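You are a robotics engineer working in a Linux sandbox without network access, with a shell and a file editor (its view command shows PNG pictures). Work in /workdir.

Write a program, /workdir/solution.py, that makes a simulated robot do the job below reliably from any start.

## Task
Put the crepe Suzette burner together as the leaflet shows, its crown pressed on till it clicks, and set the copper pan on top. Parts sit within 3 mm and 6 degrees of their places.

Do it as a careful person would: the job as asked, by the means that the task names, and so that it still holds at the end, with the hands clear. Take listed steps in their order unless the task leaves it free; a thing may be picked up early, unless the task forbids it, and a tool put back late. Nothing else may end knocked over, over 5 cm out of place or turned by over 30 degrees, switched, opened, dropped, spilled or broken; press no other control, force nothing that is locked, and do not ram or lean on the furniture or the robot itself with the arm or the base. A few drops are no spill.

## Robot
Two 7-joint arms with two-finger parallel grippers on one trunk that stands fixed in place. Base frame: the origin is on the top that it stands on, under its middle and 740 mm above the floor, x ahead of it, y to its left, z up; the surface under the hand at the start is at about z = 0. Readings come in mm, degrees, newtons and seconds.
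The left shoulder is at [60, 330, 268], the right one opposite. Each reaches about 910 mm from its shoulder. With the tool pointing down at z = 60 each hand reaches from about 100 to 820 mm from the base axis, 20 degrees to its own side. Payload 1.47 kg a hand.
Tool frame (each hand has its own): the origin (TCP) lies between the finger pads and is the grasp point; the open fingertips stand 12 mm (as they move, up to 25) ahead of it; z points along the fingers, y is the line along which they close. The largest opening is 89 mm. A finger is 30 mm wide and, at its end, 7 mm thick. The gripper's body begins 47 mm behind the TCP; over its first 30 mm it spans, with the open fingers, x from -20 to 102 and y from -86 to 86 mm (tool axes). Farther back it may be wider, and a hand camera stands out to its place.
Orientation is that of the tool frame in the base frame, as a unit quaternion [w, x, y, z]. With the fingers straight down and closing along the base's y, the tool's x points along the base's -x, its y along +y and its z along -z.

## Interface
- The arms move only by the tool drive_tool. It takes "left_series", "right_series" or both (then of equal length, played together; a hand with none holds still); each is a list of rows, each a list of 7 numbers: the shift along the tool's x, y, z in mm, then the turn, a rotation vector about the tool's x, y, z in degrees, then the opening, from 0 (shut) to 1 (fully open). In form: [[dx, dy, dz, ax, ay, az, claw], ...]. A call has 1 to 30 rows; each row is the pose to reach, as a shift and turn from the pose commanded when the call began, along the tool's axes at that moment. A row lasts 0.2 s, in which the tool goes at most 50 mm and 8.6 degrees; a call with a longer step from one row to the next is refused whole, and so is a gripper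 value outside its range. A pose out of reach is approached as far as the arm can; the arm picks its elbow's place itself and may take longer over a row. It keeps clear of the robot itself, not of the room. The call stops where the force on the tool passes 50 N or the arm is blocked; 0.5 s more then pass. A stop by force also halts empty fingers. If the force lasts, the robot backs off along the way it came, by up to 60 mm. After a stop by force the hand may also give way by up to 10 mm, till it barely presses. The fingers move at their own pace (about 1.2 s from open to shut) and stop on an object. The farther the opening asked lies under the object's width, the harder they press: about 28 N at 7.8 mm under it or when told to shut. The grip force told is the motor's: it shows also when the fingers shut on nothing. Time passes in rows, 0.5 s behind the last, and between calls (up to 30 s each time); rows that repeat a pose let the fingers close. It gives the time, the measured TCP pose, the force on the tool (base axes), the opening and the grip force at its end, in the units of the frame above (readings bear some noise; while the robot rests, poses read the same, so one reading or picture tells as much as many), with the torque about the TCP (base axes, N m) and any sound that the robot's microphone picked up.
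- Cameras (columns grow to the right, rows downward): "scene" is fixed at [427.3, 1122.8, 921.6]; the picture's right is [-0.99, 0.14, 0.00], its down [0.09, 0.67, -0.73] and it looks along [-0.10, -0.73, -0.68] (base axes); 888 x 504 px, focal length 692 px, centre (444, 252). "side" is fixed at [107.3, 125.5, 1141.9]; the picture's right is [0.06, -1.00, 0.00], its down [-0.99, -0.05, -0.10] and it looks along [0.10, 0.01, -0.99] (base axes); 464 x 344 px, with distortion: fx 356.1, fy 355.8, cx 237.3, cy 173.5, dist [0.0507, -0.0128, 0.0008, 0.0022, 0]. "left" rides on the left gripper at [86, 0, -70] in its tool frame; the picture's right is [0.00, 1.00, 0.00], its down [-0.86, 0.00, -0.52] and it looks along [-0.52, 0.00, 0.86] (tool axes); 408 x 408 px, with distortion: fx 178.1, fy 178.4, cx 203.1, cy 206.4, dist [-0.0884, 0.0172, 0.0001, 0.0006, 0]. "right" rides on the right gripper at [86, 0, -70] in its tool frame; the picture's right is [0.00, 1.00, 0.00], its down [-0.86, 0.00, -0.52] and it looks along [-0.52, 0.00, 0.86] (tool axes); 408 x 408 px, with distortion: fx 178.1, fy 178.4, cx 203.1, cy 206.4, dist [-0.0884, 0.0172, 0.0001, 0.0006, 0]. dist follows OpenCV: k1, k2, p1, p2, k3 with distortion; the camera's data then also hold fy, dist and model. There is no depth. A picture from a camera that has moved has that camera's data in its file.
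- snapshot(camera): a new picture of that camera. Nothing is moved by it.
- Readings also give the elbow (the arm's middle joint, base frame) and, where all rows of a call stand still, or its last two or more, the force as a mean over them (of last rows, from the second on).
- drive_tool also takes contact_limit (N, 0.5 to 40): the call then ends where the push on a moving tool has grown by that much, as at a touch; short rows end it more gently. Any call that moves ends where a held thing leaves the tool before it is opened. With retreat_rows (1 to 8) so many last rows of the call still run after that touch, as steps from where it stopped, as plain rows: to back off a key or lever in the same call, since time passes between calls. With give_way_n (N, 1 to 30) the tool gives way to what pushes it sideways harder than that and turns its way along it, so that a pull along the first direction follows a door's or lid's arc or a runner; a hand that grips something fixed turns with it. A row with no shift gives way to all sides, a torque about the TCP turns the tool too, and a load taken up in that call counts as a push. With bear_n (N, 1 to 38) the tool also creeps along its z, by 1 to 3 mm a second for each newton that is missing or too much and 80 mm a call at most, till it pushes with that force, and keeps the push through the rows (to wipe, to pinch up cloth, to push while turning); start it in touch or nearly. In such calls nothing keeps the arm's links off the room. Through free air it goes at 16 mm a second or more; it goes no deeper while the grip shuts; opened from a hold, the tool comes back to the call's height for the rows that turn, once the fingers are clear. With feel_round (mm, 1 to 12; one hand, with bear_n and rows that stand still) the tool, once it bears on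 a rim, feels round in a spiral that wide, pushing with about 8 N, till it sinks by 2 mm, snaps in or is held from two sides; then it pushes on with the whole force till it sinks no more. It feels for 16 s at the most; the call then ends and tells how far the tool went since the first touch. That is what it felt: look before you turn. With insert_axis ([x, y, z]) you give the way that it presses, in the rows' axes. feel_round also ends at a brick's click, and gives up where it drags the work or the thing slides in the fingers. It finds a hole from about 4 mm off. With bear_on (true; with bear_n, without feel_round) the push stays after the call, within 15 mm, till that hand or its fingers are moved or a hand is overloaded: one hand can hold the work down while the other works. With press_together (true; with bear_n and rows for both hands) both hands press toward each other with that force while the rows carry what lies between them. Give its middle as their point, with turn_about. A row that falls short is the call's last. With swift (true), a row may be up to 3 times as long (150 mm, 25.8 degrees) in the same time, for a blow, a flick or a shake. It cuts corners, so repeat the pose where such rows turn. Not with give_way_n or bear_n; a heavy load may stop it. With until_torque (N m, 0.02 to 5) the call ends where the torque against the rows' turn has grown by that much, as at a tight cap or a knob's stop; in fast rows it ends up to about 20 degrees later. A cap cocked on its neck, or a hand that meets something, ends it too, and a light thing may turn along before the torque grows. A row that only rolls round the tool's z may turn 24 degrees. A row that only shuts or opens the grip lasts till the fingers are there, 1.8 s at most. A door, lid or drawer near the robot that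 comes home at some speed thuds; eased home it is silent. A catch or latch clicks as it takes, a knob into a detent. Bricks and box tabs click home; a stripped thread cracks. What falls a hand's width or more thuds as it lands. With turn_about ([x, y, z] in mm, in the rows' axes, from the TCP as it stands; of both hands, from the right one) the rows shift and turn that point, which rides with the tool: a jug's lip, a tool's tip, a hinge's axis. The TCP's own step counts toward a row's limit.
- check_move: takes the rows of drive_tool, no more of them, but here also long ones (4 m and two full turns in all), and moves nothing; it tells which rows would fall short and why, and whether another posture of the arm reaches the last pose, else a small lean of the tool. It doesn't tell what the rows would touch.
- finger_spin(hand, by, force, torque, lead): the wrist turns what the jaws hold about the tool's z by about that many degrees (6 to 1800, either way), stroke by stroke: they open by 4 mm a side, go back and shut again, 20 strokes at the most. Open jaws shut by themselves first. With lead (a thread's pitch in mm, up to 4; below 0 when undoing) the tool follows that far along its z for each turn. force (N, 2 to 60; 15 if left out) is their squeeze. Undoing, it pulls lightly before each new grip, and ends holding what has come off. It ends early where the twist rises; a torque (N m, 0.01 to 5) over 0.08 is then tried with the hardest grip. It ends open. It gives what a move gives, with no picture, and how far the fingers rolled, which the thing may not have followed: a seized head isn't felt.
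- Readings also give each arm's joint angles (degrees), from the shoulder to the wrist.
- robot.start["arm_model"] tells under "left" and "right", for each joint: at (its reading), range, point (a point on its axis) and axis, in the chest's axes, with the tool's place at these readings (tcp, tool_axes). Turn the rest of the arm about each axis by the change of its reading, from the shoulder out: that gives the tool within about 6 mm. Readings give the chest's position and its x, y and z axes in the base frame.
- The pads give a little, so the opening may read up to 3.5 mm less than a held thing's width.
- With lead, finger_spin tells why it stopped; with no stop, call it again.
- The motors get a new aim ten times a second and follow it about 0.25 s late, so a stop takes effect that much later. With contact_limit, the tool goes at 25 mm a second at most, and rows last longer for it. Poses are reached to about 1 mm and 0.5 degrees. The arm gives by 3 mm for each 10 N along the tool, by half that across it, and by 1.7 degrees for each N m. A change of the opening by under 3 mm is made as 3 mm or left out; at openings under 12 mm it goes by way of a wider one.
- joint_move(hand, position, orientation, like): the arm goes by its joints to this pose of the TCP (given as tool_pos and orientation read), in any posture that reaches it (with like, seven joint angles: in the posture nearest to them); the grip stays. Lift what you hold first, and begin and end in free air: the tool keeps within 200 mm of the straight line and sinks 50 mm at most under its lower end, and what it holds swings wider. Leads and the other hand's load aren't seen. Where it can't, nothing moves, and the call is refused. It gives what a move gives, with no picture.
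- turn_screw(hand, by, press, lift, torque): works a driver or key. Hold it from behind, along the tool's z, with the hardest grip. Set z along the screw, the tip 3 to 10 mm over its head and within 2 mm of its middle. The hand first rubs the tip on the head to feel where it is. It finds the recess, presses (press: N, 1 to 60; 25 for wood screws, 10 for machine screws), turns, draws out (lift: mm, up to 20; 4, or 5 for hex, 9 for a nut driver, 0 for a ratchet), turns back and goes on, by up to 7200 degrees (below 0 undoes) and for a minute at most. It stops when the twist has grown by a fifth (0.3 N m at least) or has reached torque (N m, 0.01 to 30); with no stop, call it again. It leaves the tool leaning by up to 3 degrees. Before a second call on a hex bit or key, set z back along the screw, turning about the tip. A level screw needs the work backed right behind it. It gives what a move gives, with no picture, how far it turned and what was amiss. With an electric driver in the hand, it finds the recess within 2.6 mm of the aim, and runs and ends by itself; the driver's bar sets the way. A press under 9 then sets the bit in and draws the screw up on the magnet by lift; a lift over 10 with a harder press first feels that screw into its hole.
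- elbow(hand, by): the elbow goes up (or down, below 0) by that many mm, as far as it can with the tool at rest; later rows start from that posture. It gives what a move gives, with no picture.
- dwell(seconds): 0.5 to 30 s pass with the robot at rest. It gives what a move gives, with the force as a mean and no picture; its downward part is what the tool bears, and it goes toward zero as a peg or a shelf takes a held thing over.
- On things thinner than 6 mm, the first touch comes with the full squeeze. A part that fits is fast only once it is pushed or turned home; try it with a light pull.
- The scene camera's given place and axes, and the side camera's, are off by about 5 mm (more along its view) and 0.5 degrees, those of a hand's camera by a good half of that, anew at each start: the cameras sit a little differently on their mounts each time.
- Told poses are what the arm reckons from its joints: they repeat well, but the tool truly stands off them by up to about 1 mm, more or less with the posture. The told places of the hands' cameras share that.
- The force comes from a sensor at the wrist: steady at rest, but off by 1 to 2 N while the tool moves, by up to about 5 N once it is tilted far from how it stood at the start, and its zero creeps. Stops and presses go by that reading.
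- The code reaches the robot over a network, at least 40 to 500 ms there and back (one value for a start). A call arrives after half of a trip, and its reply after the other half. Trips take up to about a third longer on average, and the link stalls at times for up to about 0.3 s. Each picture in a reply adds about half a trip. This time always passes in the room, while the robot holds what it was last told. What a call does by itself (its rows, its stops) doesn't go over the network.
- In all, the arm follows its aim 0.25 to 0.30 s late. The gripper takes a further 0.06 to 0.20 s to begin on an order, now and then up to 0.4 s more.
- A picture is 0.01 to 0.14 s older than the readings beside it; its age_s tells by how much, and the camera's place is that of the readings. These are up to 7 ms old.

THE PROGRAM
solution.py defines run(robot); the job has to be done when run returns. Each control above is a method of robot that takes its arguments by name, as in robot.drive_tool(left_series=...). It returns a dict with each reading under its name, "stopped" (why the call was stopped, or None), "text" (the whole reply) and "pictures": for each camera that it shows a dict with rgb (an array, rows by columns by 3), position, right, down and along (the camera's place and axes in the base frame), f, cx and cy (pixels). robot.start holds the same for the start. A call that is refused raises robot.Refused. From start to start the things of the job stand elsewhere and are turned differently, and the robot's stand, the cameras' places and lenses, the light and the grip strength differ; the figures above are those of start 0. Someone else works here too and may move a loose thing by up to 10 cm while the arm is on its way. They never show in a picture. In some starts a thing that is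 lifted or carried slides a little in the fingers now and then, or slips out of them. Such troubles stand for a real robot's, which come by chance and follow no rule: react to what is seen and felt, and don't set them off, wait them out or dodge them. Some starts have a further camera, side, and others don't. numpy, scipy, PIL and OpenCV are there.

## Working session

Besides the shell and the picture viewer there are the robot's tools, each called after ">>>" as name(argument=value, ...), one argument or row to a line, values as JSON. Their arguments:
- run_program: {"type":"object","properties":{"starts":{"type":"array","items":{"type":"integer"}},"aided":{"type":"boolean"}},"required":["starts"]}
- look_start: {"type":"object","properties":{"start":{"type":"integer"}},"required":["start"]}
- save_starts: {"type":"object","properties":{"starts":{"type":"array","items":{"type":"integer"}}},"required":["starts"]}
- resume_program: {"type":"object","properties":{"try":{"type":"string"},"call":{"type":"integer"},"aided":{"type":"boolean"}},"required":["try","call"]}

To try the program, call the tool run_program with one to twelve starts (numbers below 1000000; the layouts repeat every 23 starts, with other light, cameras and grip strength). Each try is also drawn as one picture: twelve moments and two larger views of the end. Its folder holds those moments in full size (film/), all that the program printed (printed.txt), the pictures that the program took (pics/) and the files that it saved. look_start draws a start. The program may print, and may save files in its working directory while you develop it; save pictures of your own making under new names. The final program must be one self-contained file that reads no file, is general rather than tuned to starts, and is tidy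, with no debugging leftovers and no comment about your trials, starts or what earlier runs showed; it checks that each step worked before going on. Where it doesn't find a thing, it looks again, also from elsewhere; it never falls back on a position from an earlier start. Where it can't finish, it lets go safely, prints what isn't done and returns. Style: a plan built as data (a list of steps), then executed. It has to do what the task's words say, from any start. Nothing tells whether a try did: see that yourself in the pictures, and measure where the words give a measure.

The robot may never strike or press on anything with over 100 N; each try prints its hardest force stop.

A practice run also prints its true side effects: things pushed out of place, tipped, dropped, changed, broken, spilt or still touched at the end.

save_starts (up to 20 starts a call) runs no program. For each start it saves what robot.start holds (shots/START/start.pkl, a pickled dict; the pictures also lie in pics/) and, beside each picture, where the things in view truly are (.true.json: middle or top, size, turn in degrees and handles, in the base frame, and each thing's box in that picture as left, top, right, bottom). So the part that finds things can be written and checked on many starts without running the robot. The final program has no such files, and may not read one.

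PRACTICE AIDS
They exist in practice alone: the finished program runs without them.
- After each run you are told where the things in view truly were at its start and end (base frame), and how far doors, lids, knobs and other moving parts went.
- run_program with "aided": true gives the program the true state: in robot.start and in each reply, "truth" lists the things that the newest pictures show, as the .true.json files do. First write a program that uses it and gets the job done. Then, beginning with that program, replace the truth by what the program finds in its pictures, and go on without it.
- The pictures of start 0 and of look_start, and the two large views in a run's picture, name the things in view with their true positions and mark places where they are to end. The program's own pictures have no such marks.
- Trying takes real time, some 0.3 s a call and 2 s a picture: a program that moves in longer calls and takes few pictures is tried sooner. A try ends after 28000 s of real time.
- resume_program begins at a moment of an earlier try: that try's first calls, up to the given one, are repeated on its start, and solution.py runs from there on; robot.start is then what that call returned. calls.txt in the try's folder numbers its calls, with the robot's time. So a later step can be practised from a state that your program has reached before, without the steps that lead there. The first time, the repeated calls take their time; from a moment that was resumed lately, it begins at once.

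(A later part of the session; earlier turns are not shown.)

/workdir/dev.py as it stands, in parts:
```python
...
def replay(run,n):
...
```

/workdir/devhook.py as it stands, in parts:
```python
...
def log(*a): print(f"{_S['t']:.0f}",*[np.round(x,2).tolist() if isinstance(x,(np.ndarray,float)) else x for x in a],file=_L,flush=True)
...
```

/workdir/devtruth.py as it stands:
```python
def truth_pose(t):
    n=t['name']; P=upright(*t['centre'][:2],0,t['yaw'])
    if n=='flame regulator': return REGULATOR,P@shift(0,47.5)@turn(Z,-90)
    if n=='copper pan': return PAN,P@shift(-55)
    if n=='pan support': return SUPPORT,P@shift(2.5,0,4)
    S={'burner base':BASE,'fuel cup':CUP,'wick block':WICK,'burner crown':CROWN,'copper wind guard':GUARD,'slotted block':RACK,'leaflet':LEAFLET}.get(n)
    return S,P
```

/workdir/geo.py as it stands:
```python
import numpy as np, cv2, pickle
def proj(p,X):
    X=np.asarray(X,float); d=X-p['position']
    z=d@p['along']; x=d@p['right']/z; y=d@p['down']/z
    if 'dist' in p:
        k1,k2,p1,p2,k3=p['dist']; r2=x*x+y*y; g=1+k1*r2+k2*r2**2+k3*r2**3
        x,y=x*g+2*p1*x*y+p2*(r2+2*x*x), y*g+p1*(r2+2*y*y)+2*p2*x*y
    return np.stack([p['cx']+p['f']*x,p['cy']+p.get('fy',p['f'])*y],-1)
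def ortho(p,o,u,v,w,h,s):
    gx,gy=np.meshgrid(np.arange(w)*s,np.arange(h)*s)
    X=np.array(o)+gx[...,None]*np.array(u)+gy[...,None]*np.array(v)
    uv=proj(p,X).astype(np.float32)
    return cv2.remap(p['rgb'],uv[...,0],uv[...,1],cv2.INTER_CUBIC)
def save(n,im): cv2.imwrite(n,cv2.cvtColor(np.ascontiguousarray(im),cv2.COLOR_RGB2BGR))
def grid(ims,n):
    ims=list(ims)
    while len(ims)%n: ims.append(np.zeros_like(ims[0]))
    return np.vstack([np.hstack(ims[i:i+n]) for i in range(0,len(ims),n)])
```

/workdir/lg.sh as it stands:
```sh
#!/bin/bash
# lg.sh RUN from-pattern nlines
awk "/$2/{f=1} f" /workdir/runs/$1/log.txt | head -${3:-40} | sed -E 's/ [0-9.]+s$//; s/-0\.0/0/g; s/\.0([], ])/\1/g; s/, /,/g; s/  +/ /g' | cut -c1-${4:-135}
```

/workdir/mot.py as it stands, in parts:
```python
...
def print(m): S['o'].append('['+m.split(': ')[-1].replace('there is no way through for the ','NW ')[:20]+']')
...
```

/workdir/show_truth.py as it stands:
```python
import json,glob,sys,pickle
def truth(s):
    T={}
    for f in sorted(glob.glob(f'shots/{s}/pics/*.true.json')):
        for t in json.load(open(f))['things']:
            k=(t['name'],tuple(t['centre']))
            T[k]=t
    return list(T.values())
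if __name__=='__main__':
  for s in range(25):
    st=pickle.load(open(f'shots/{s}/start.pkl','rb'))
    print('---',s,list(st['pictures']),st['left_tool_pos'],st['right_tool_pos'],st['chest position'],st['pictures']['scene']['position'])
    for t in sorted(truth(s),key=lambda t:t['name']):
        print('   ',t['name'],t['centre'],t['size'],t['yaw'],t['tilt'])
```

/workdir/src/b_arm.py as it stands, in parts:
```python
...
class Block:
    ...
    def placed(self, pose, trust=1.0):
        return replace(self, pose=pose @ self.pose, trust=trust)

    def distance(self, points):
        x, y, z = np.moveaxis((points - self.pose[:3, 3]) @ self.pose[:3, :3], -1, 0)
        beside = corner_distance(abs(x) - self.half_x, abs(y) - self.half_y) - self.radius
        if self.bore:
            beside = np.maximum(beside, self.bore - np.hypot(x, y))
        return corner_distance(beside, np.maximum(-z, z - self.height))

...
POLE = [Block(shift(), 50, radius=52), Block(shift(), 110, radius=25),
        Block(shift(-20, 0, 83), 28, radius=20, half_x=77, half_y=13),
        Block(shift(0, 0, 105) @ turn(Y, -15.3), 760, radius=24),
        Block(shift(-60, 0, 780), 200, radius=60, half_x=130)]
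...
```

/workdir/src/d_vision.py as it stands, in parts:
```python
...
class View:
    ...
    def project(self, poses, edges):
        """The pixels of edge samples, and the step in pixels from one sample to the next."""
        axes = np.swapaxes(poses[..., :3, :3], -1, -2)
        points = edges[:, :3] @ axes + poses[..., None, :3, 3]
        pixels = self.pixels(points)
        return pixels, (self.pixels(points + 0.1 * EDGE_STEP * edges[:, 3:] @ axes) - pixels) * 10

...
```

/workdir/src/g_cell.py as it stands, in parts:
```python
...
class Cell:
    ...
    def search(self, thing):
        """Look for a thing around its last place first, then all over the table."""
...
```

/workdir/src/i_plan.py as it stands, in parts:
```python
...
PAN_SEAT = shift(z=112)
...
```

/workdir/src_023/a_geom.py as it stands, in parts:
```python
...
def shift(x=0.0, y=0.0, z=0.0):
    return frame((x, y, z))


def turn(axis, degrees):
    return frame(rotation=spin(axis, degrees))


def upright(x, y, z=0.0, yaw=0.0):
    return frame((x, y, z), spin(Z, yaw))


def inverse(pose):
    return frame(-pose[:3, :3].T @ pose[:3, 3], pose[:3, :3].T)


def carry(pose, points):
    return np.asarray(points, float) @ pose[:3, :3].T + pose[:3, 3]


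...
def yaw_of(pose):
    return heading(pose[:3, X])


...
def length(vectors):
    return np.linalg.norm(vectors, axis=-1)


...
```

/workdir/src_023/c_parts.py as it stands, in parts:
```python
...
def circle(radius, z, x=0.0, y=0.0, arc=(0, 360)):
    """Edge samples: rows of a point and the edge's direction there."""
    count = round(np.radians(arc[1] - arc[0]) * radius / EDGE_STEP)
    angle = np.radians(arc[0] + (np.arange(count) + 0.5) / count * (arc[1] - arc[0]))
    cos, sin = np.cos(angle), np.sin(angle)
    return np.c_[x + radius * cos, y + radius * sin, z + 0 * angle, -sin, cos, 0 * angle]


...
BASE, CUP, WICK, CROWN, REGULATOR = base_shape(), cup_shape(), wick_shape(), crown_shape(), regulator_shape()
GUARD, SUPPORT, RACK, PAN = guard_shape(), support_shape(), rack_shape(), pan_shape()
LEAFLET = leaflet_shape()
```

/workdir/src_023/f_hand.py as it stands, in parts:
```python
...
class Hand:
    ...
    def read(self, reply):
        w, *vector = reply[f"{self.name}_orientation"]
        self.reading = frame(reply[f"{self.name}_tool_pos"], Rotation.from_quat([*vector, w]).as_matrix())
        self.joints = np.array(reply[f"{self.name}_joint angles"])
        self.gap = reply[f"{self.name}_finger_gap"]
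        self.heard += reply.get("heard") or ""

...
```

```bash
cd /workdir && cat > /tmp/a.py <<'E'
import re,glob
for d in sorted(glob.glob('runs/0[12]*')):
    try: L=open(d+'/log.txt').read().split('\n')
    except: continue
    on=False;o=[]
    for i,l in enumerate(L):
        if ' ===== ' in l: on='lay the reg' in l
        if on and '--- choice' in l: g=int(l.split('grasp ')[1].split()[0]); o.append(f'g{g}:')
        if on and 'fit regulator' in l and 'fit regulator' not in L[i-1] and ('drive' in L[i-1] or 'joint' in L[i-1]):
            m=re.search(r's(\S+) e(\d+).* y(\S+) t\S+/(\S+)\]',l)
            if m: o.append(f'{m[3]}/{m[4]}(e{m[2]})')
        if on and 'DONE' in l: o.append('DONE')
    if o and any(int(k[1:-1])>13 for k in o if k[0]=='g'): print(d[5:],*o[:12])
E
python /tmp/a.py; cat mot.py mot.sh | head -90
```

```text
018_start3 g31: 1.1/0(e362) 0.6/0(e379) 1.1/0(e145) 1.1/0(e158) 0.4/1(e171) 0.8/1(e173) 0.5/0(e144) DONE
019_start5 g35: -0.6/0(e306) -0.6/0(e371) -0.5/0(e164) -0.3/0(e165) -0.2/0(e142) -0.2/0(e146) -0.2/0(e121) DONE
019_start6 g43: -91.2/0(e309) g49: -36.8/0(e193) g42: 145.2/0(e294) g43: 111.2/0(e340) g42: 111.1/0(e310) g43: 100.5/0(e344)
020_start3 g43: 1.0/0(e360) 0.6/0(e376) 1.3/0(e160) 1.3/0(e163) 1.3/1(e177) 1.1/0(e174) 0.8/0(e148) DONE
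020_start5 g35: -0.5/0(e306) -0.6/0(e371) -0.5/0(e163) -0.2/1(e159) 0.1/3(e140) -0.6/0(e139) -0.4/0(e110) DONE
022_start6 g1: g0: g52: 0.4/0(e390) 0.3/0(e348) 0.2/0(e352) 0.1/0(e327) 0.5/0(e434) 1.1/0(e421) 0.2/0(e412) -1.0/0(e285) -0.6/0(e290)
023_start11 g49: 0.2/0(e360) -0.1/0(e360) 0.6/0(e235) 0.2/0(e268) -0.0/0(e308) 0.4/0(e310) 0.1/0(e280) DONE
023_start18 g21: -0.2/0(e389) -0.0/0(e449) -0.1/0(e307) -0.1/0(e313) 0.1/0(e327) -0.3/0(e327) -0.3/0(e294) DONE
025_start4 g43: 0.1/0(e353) -0.1/0(e373) 0.5/0(e145) 0.4/0(e158) 7.2/0(e151) 7.7/1(e161) 10.9/13(e117) g36: -1.9/13(e367) -1.4/12(e198) -1.4/12(e210)
exec(open('dev.py').read())
import builtins
S={}
def glide(self,target,pace=20,**o):
    q=self.arm.nearest(target,self.joints)
    if q is not None: self.joints=q
    self.reading=target; self.gap=max(self.opening,S.get('w',0) if self.opening==0 else 0)
def swing(self,goal):
    if self.load:
        P=self.arm.tool(np.linspace(self.joints,goal,9))@self.load.local; d=length(np.diff(P[:,:3,3],axis=0)).sum()
        S['way']+=d; S['high']+=d*(P[:,Z,3]>60).mean(); S['lean']=max(S['lean'],max(map(lean_of,P))); S['xmin']=min(S['xmin'],P[:,X,3].min())
        if max(map(lean_of,P))>25 and '/' not in S['o'][-1]: S['o'][-1]+='/'
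    S['n']+=1; self.joints=goal; self.reading=self.arm.tool(goal)
Hand.glide,Hand.swing=glide,swing
Cell.look=lambda s,c:1; Cell.measure=Cell.check_around=lambda *a:None; Hold.look=lambda s:1
Cell.match=lambda s,t,v,sp,pose=None:Fit(t.pose if pose is None else pose,.8 if pose is None or np.allclose(pose,t.pose) else .4,200)
mounting=lambda sh,v,p,sc:(np.eye(4),p[0],.8)
_seize=Hold.seize
def seize(s): S['w']=s.grasp.width; S['o'].append(f'{s.part.shape.name.split()[-1][:1]}{s.hand.name[0].upper()}{s.cost:.0f}'); _seize(s)
Hold.seize=seize
_press=PressCrown.press
def press(s,c,k):
    try: _press(s,c,k)
    except Trouble as t:
        if 'clicked' not in str(t): raise
PressCrown.press=press
_route=Arm.path
def route(s,*a):
    t=time.time(); r=_route(s,*a); S['t']=max(S['t'],time.time()-t)
    if r is None: S['fail']+=1; pickle.dump((s.side,np.array(a[:2]),a[2],[vars(b) for b in a[3]]),open(f'/tmp/fail_{S["s"]}_{S["fail"]}.pkl','wb'))
    return r
Arm.path=route
def print(m): S['o'].append('['+m.split(': ')[-1].replace('there is no way through for the ','NW ')[:20]+']')
_low=Arm.low_path
def low(*a):
    r=_low(*a); S['o'][-1]+='' if r else '^'; return r
Arm.low_path=low
seed=int(sys.argv[2]) if len(sys.argv)>2 else 0
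for s in (range(int(sys.argv[1]),23,2) if sys.argv[1] in '01' else map(int,sys.argv[1].strip(',').split(','))):
    Fake.start=pickle.load(open(f'shots/{s}/start.pkl','rb')); c=Cell(Fake); t0=time.time(); R=np.random.default_rng(seed)
    S.update(s=s,o=[],way=0,high=0,lean=0,xmin=999,n=0,t=0,fail=0)
    for t in truth(s):
        Sh,P=truth_pose(t)
        if Sh: c.things.append(Thing(Sh,P))
    if not any(t.shape is RACK for t in c.things): sp=[t for t in c.things if t.shape is SUPPORT]; c.things.append(Thing(RACK,np.mean([t.pose for t in sp],0)@shift(-2.5,0,-4)))
    c.things=[t for t in c.things if t.shape is not SUPPORT]+[Thing(SUPPORT,c.thing(RACK).pose@k@shift(2.5),c.thing(RACK)) for k in SLOTS]
    if seed:
        for t in c.things:
            if not t.bearer: t.pose=t.pose@upright(*R.normal(0,4,2),0,R.normal(0,2))
    have={t.shape for t in c.things}
    for st in build_plan()[2:]:
        if getattr(st,'shape',CROWN) in have and not carry_out(st,c): S['o'].append('FAILED'); break
    builtins.print(s,*S['o'],f"| way{S['way']:.0f} high{S['high']/S['way']:.2f} lean{S['lean']:.0f} x{S['xmin']:.0f} n{S['n']} none{S['fail']} t{S['t']:.0f}/{time.time()-t0:.0f}",flush=True)
#!/bin/bash
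cd /workdir; export OMP_NUM_THREADS=1 OPENBLAS_NUM_THREADS=1; rm -f /tmp/fail_*; (python mot.py 0 $1 > o0.txt 2>&1 & python mot.py 1 $1 > o1.txt 2>&1; wait); cat o0.txt o1.txt | sort -n
```

```bash
cd /workdir && cat > /tmp/b.py <<'E'
exec(open('dev.py').read())
ims=[]
for n in (52,66,68,70,73,75):
    c,v=replay('025_start4',n); ims.append(v.rgb)
from PIL import Image
Image.fromarray(np.vstack([np.hstack(ims[:3]),np.hstack(ims[3:])])).save('v/a.png')
E
python /tmp/b.py
```

```text
(no output)
```

View /workdir/v/a.png

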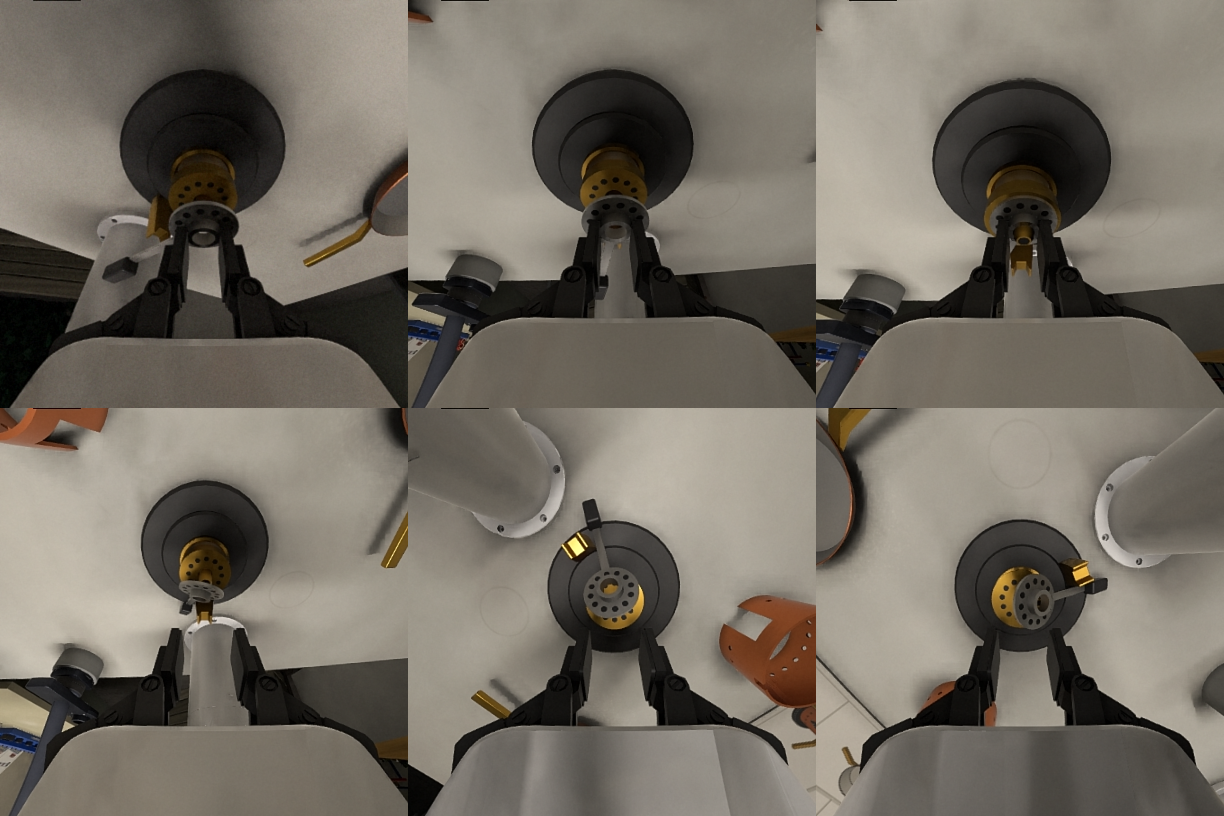

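```bash
cd /workdir && cat > /tmp/b.py <<'E'
exec(open('dev.py').read())
ims=[]
from PIL import Image
for n in (51,65,57,58,73,75):
    c,v=replay('025_start4',n)
    print(n,[(t['name'][:9],t['centre'],t['yaw'],t['tilt']) for t in v.p['truth'] if 'regul' in t['name'] or 'base' in t['name']])
    im=cv2.resize((255*np.clip(v.rgb/215.,0,1)**.75).astype(np.uint8),None,fx=2,fy=2,interpolation=cv2.INTER_CUBIC)
    if n>52 and n!=65:
      for r,z,col in ((63,10,(0,255,0)),(52,60,(255,0,0)),(52,90,(255,0,0)),(52,120,(255,0,0)),(52,150,(255,0,0))):
        uv,_=v.project(inverse(v.pose)@shift(60,-330),circle(r,z))
        for q in uv[::2]: cv2.circle(im,np.int32(((q+.5)*2-.5)*16),12,col,-1,cv2.LINE_AA,4)
    ims.append(cv2.resize(im,(540,540),interpolation=cv2.INTER_AREA))
Image.fromarray(np.vstack([np.hstack(ims[:3]),np.hstack(ims[3:])])).save('v/a.png')
E
python /tmp/b.py
```

```text
51 [('burner ba', [237.0, -324.0, 36.0], -96.0, 0), ('flame reg', [193.0, -312.0, 122.0], -103.0, 0)]
65 [('burner ba', [237.0, -324.0, 36.0], -96.0, 0), ('flame reg', [192.0, -313.0, 123.0], -104.0, 1)]
57 [('burner ba', [237.0, -324.0, 36.0], -96.0, 0), ('flame reg', [193.0, -310.0, 84.0], -106.0, 13)]
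58 [('burner ba', [237.0, -324.0, 36.0], -96.0, 0), ('flame reg', [193.0, -310.0, 84.0], -106.0, 13)]
73 [('burner ba', [237.0, -324.0, 36.0], -96.0, 0), ('flame reg', [189.0, -302.0, 53.0], -115.0, 40)]
75 [('burner ba', [237.0, -324.0, 36.0], -96.0, 0), ('flame reg', [189.0, -302.0, 53.0], -115.0, 40)]
```

View /workdir/v/a.png

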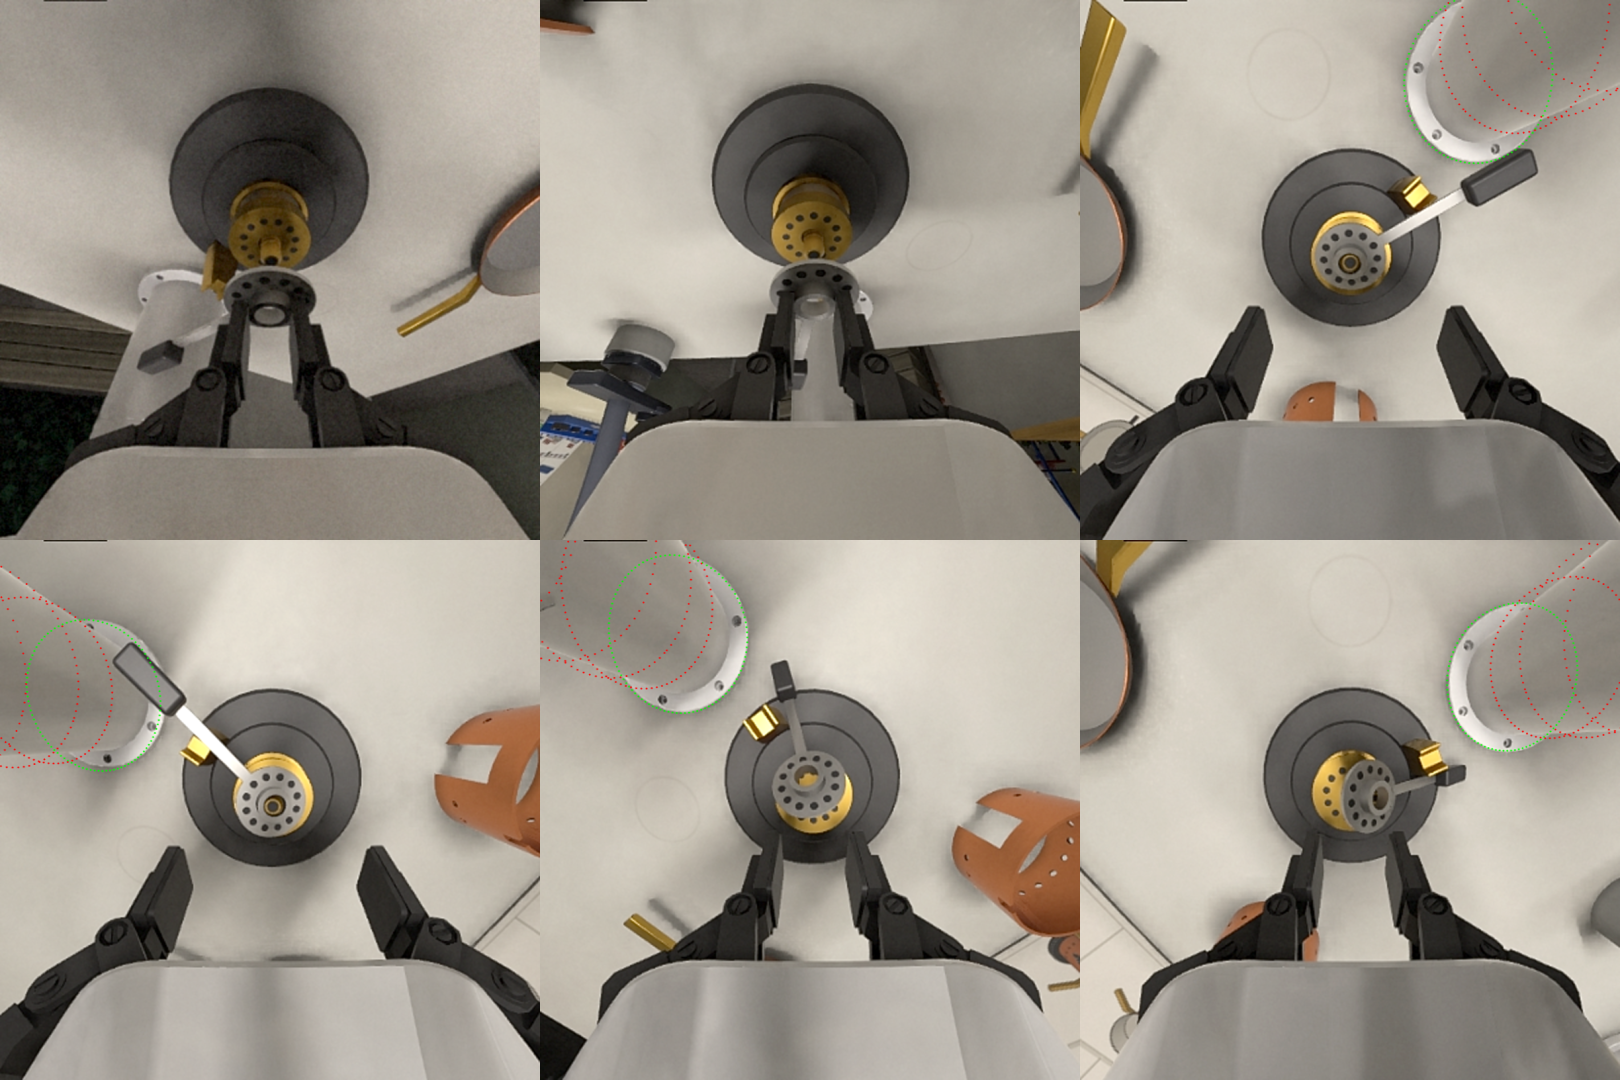

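```bash
cd /workdir && cat > /tmp/b.py <<'E'
exec(open('dev.py').read())
for s in list(range(23))+[27]:
    B=[P for t in truth(s) for S,P in [truth_pose(t)] if S is BASE][0]
    H=carry(B@upright(0,0,65,-90),REGULATOR.edges[:,:3]); 
    dc=min(length(H[:,:2]-(60,y)).min() for y in (330,-330)); dp=min(b.distance(H+(0,0,h)).min() for b in POLE for h in (0,25,50))
    Hp=carry(B@PAN_SEAT,PAN.edges[:,:3]); pc=min(length(Hp[:,:2]-(60,y)).min() for y in (330,-330)); pp=min(b.distance(Hp).min() for b in POLE)
    print(s,B[:2,3].round(),round(yaw_of(B)),'reg col %.0f pole %.0f | pan col %.0f pole %.0f'%(dc,dp,pc,pp), '| base-col %.0f'%min(length(B[:2,3]-(60,y)) for y in (330,-330)))
E
python /tmp/b.py; grep -l -i 'turn the base' runs/*/log.txt; grep -c . runs/025_start4/log.txt; grep 'base' runs/025_start4/log.txt | head -3 | cut -c1-150
```

```text
0 [194. 187.] 8 reg col 171 pole 136 | pan col 106 pole 115 | base-col 196
1 [   5. -162.] -77 reg col 152 pole 86 | pan col 8 pole 48 | base-col 177
2 [425. 213.] -13 reg col 358 pole 324 | pan col 293 pole 310 | base-col 383
3 [254. 267.] -163 reg col 159 pole 276 | pan col 110 pole 173 | base-col 204
4 [ 237. -324.] -96 reg col 58 pole 275 | pan col 87 pole 251 | base-col 177
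5 [ 245. -195.] -90 reg col 143 pole 167 | pan col 139 pole 154 | base-col 229
6 [401. -54.] 85 reg col 414 pole 301 | pan col 349 pole 238 | base-col 439
7 [379. 211.] -24 reg col 315 pole 262 | pan col 251 pole 270 | base-col 340
8 [ 205. -108.] 35 reg col 238 pole 131 | pan col 175 pole 72 | base-col 265
9 [ 403. -289.] 8 reg col 320 pole 398 | pan col 256 pole 334 | base-col 345
10 [404. 157.] -54 reg col 339 pole 238 | pan col 295 pole 267 | base-col 385
11 [364. 155.] 93 reg col 326 pole 293 | pan col 261 pole 230 | base-col 351
12 [240. 191.] 100 reg col 202 pole 210 | pan col 138 pole 148 | base-col 227
13 [ 263. -211.] -176 reg col 210 pole 186 | pan col 98 pole 178 | base-col 235
14 [166.  57.] 95 reg col 268 pole 73 | pan col 110 pole 29 | base-col 293
15 [ 261. -226.] 172 reg col 201 pole 213 | pan col 124 pole 162 | base-col 226
16 [293. 173.] -75 reg col 214 pole 153 | pan col 191 pole 178 | base-col 281
17 [375. 144.] -11 reg col 341 pole 268 | pan col 276 pole 236 | base-col 366
18 [ 284. -241.] -49 reg col 130 pole 277 | pan col 151 pole 214 | base-col 241
19 [177. 119.] -168 reg col 128 pole 115 | pan col 151 pole 46 | base-col 241
20 [299. 108.] -167 reg col 231 pole 215 | pan col 236 pole 58 | base-col 326
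21 [235.  56.] 172 reg col 240 pole 138 | pan col 235 pole 52 | base-col 325
22 [205. 101.] -108 reg col 188 pole 102 | pan col 181 pole 68 | base-col 271
27 [ 237. -324.] -96 reg col 58 pole 275 | pan col 87 pole 251 | base-col 177
661
27   cand base l0.61 [240.0, -320.0] err[3.0 4.0 z0.0/0.0 y6.0 t0.0/0]
27   fit base v[5, 6, 7, 8, 9, 10, 11, 12] s0.43 e2437 d[3.1, -3.2, -0.9, 0.0, -0.0, -3.1] err[-0.2 0.9 z-0.9/0.0 y2.9 t0.1/0] 2.9s
27 ===== set the fuel cup in the base's ring
```

```bash
cd /workdir && grep -h '=====' runs/01[6-9]*/log.txt | cut -d' ' -f2- | sort | uniq -c | sort -n | head -5; grep -il 'room for' runs/*/log.txt
```

```text
      1    log('=====',step.title); r=_co(step,cell)
      4 ===== make room for the pan's handle
      4 ===== take the hands away
      5 ===== set pan support 3 in its notch
      5 ===== set the pan on top
runs/018_start0/log.txt
runs/018_start1/log.txt
runs/018_start14/log.txt
runs/018_start3/log.txt
```

```bash
cd /workdir && ./lg.sh 018_start1 '===== make room' 60 130 | grep -v 'fit [^b]' | tail -32
```

```text
90 joint r [432.8,-469,311.3] F [0,0,0] gap 80 q [-1,-50,-25,163,55,16,-102] dq 1.22 
91 joint r [251.1,-704.7,304.8] F [0,0,0] gap 80 q [-25,-48,-33,161,67,-3,-86] dq 0.79 
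94 joint r [-92.6,-708.3,272.3] F [1,0,-1] gap 80 q [-59,-51,-38,160,86,-21,-70] dq 1.56 
96 joint r [-277.5,-457.5,215.8] F [0,0,0] gap 80 q [-95,-53,-42,160,101,-37,-50] dq 0.68 
97 joint r [-191.8,-212.2,167.3] F [0,0,0] gap 80 q [-129,-56,-47,159,119,-55,-33] dq 0.72 
99 joint r [4.8,-165.6,156.4] F [0,0,0] gap 80 q [-164,-58,-51,158,136,-73,-15] dq 0.77 
99 fit base v[18] s0.87 e846 d[0.3,0.4,0.2,0,0,0.1] err[-0.2 0.8 z0.2/0 y0.2 t0.0/0]
103 drive r [5.2,-161.7,91.7] F [0,0,0] gap 80 
103 fit base v[19] s0.88 e929 d[0,-0.2,0.7,0,0,0] err[-0.4 0.8 z0.7/0 y0.2 t0.0/0]
103 fit base v[18,19] s0.87 e1751 d[0,0.1,0.6,0,0,-0.1] err[-0.3 0.8 z0.6/0 y0.1 t0.0/0]
106 drive r [5.6,-162,46.5] F [0,0,0] gap 80 
108 drive r [5.6,-161.7,46.6] F [2,2,0] gap 62 
110 drive r [4.8,-161.7,45.5] F [0,3,0] gap 62 
112 drive r [5.7,-162.1,45.3] F [0,0,0] gap 73.6 
114 drive r [5.4,-162.3,157.1] F [0,0,0] gap 73.6 
114 fit base v[20] s0.79 e854 d[0.3,0.4,0.5,0,-0.1,0.2] err[-0.3 0.6 z0.5/0 y-23.3 t0.1/0]
114 ===== set the fuel cup in the base's ring
114 --- choice right cost 3.3 grasp 3 tilt 30.0
116 joint l [308.3,329.8,342.8] F [0,0,0] gap 88.8 q [0,-45,0,135,0,90,0] dq 0.3 
118 drive r [5.5,-162.4,156.9] F [0,0,0] gap 69.5 
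119 joint r [-267.4,-189.2,234.8] F [0,0,0] gap 69.5 q [-132,-48,-43,149,115,-47,4] dq 1.34 
121 joint r [-359.5,-536.7,382.3] F [0,0,0] gap 69.5 q [-98,-40,-34,142,92,-24,3] dq 0.99 
122 joint r [-23.1,-830.7,493.7] F [0,0,-1] gap 69.5 q [-63,-34,-25,134,68,-1,3] dq 0.89 
124 joint r [424.5,-695.2,501.8] F [0,0,0] gap 69.5 q [-29,-28,-17,127,44,23,2] dq 0.64 
126 joint r [587.9,-423.3,407.8] F [0,0,0] gap 69.5 q [-4,-16,-12,121,36,39,4] dq 0.61 
128 joint r [546.8,-129.4,305] F [0,0,0] gap 69.5 q [20,-3,-5,115,26,54,8] dq 1.85 
131 joint r [137.1,92.9,149.8] F [0,0,0] gap 69.5 q [72,21,4,103,6,86,14] dq 1.93 
131 fit block v[21] s0.53 e125 d[0.6,-0.3,0,0,0,0] err[0.1 0.3 z0.0/0 y0.3 t0.0/0]
131 fit block v[21] s0.75 e48 d[-0.3,0.6,0.3,0,0.1,0] err[-1.4 0.2 z0.3/0 y0 t0.1/0]
135 drive r [137.2,93.9,83.2] F [0,0,0] gap 69.5 
138 drive r [137,93.4,40] F [0,0,0] gap 69.5 
141 drive r [136.8,94.1,40.1] F [1,-1,2] gap 50.1 
```

```bash
cd /workdir && cat > /tmp/b.py <<'E'
exec(open('dev.py').read())
for s in range(23):
    T={S:P for t in truth(s) for S,P in [truth_pose(t)] if S}
    B=T[BASE]
    blocks=POLE+[replace(a.column[1],radius=64) for a in ARMS.values()]+[b.placed(T[LEAFLET]) for b in LEAFLET.bulk[:2]]
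    E=PAN.edges[PAN.edges[:,X]>110,:3]
    g=[b.distance(carry(B@PAN_SEAT,E)).min() for b in blocks]
    if min(g)<45:
        best=[max((min(b.distance(carry(turn(Z,a)[:,:]@shift(d)@turn(Z,-a)@B@turn(Z,y)@PAN_SEAT,E)).min() for b in blocks)) for a in range(0,360,15)) for d,y in ((25,0),(45,0),(45,5),(45,-5))]
        print(s,np.round(g),np.round(best))
E
python /tmp/b.py
```

```text
1 [235. 247. 236. 248. 667. 534. -55. 444. 625.] [-30. -10. -26.   5.]
2 [516. 537. 484. 538. 769. 429. 631.   2. 132.] [24. 41. 39. 45.]
9 [532. 552. 501. 554. 781. 684. 392.  -2. 128.] [20. 38. 41. 37.]
13 [200. 205. 188. 205. 645. 482.  34. 444. 628.] [59. 79. 62. 96.]
```

```bash
cd /workdir && cp -r src src_025 && cat ed.py && grep -h -A3 ' cand ' runs/02[0-5]*/log.txt | awk '$1>60' | grep -A1 ' cand ' | grep ' fit ' | sed -E 's/ d\[.*\] err/ err/' | awk '{print $3,$(NF-7),$(NF-6),$(NF-5),$(NF-4),$(NF-1)}' | grep -v '^regulator s0.[01]' | sort | tr '\n' ';' | cut -c1-2500
```

```text
def sub(f,*pairs):
    p='/workdir/'+f if '.' in f else [k for k in __import__('glob').glob('/workdir/src/*.py') if k.split('/')[-1].startswith(f+'_')][0]
    s=open(p).read()
    for a,b in zip(pairs[::2],pairs[1::2]):
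        if isinstance(a,tuple):
            i=s.index(a[0]); j=s.index(a[1],i) if a[1] else len(s); s=s[:i]+b+s[j:]
        else:
            assert s.count(a)==1,(s.count(a),a); s=s.replace(a,b)
    open(p,'w').write(s)
base s0.37 e3197 err[9.4 -4.3 t0.1/0];base s0.37 e3229 err[9.2 -4.2 t0.1/0];base s0.39 e3209 err[9.3 -4.6 t0.0/0];base s0.39 e3213 err[9.3 -4.4 t0.1/0];base s0.78 e1410 err[-0.4 1.0 t0.0/0];block s0.81 e159 err[0.3 1.3 t0.1/0];block s0.88 e174 err[0.8 0.9 t0.0/0];crown s0.92 e210 err[1.2 0.2 t0.0/0];crown s0.94 e187 err[0.1 1.8 t0.0/0];crown s0.97 e182 err[1.0 -0.2 t0.0/0];cup s0.36 e318 err[-4.4 3.7 t0.0/24];cup s0.40 e315 err[-4.3 3.3 t0.0/24];cup s0.41 e315 err[-3.8 3.3 t0.0/24];cup s0.41 e316 err[-4.1 3.2 t0.0/24];cup s0.41 e317 err[-4.2 3.4 t0.0/24];cup s0.47 e325 err[-3.5 3.4 t0.0/24];cup s0.77 e331 err[-1.3 1.2 t0.0/0];cup s0.89 e276 err[-0.5 -0.6 t0.0/0];cup s0.90 e272 err[0.1 0.9 t0.0/0];pan s0.77 e931 err[1.3 1.4 t0.1/0];pan s0.83 e944 err[-1.3 0.3 t0.1/0];pan s0.84 e894 err[-1.0 1.7 t0.1/0];support s0.83 e228 err[-0.3 -24.4 t90.0/90];support s0.85 e218 err[-23.4 6.5 t90.1/90];support s0.87 e194 err[-24.4 -7.2 t90.0/90];
```

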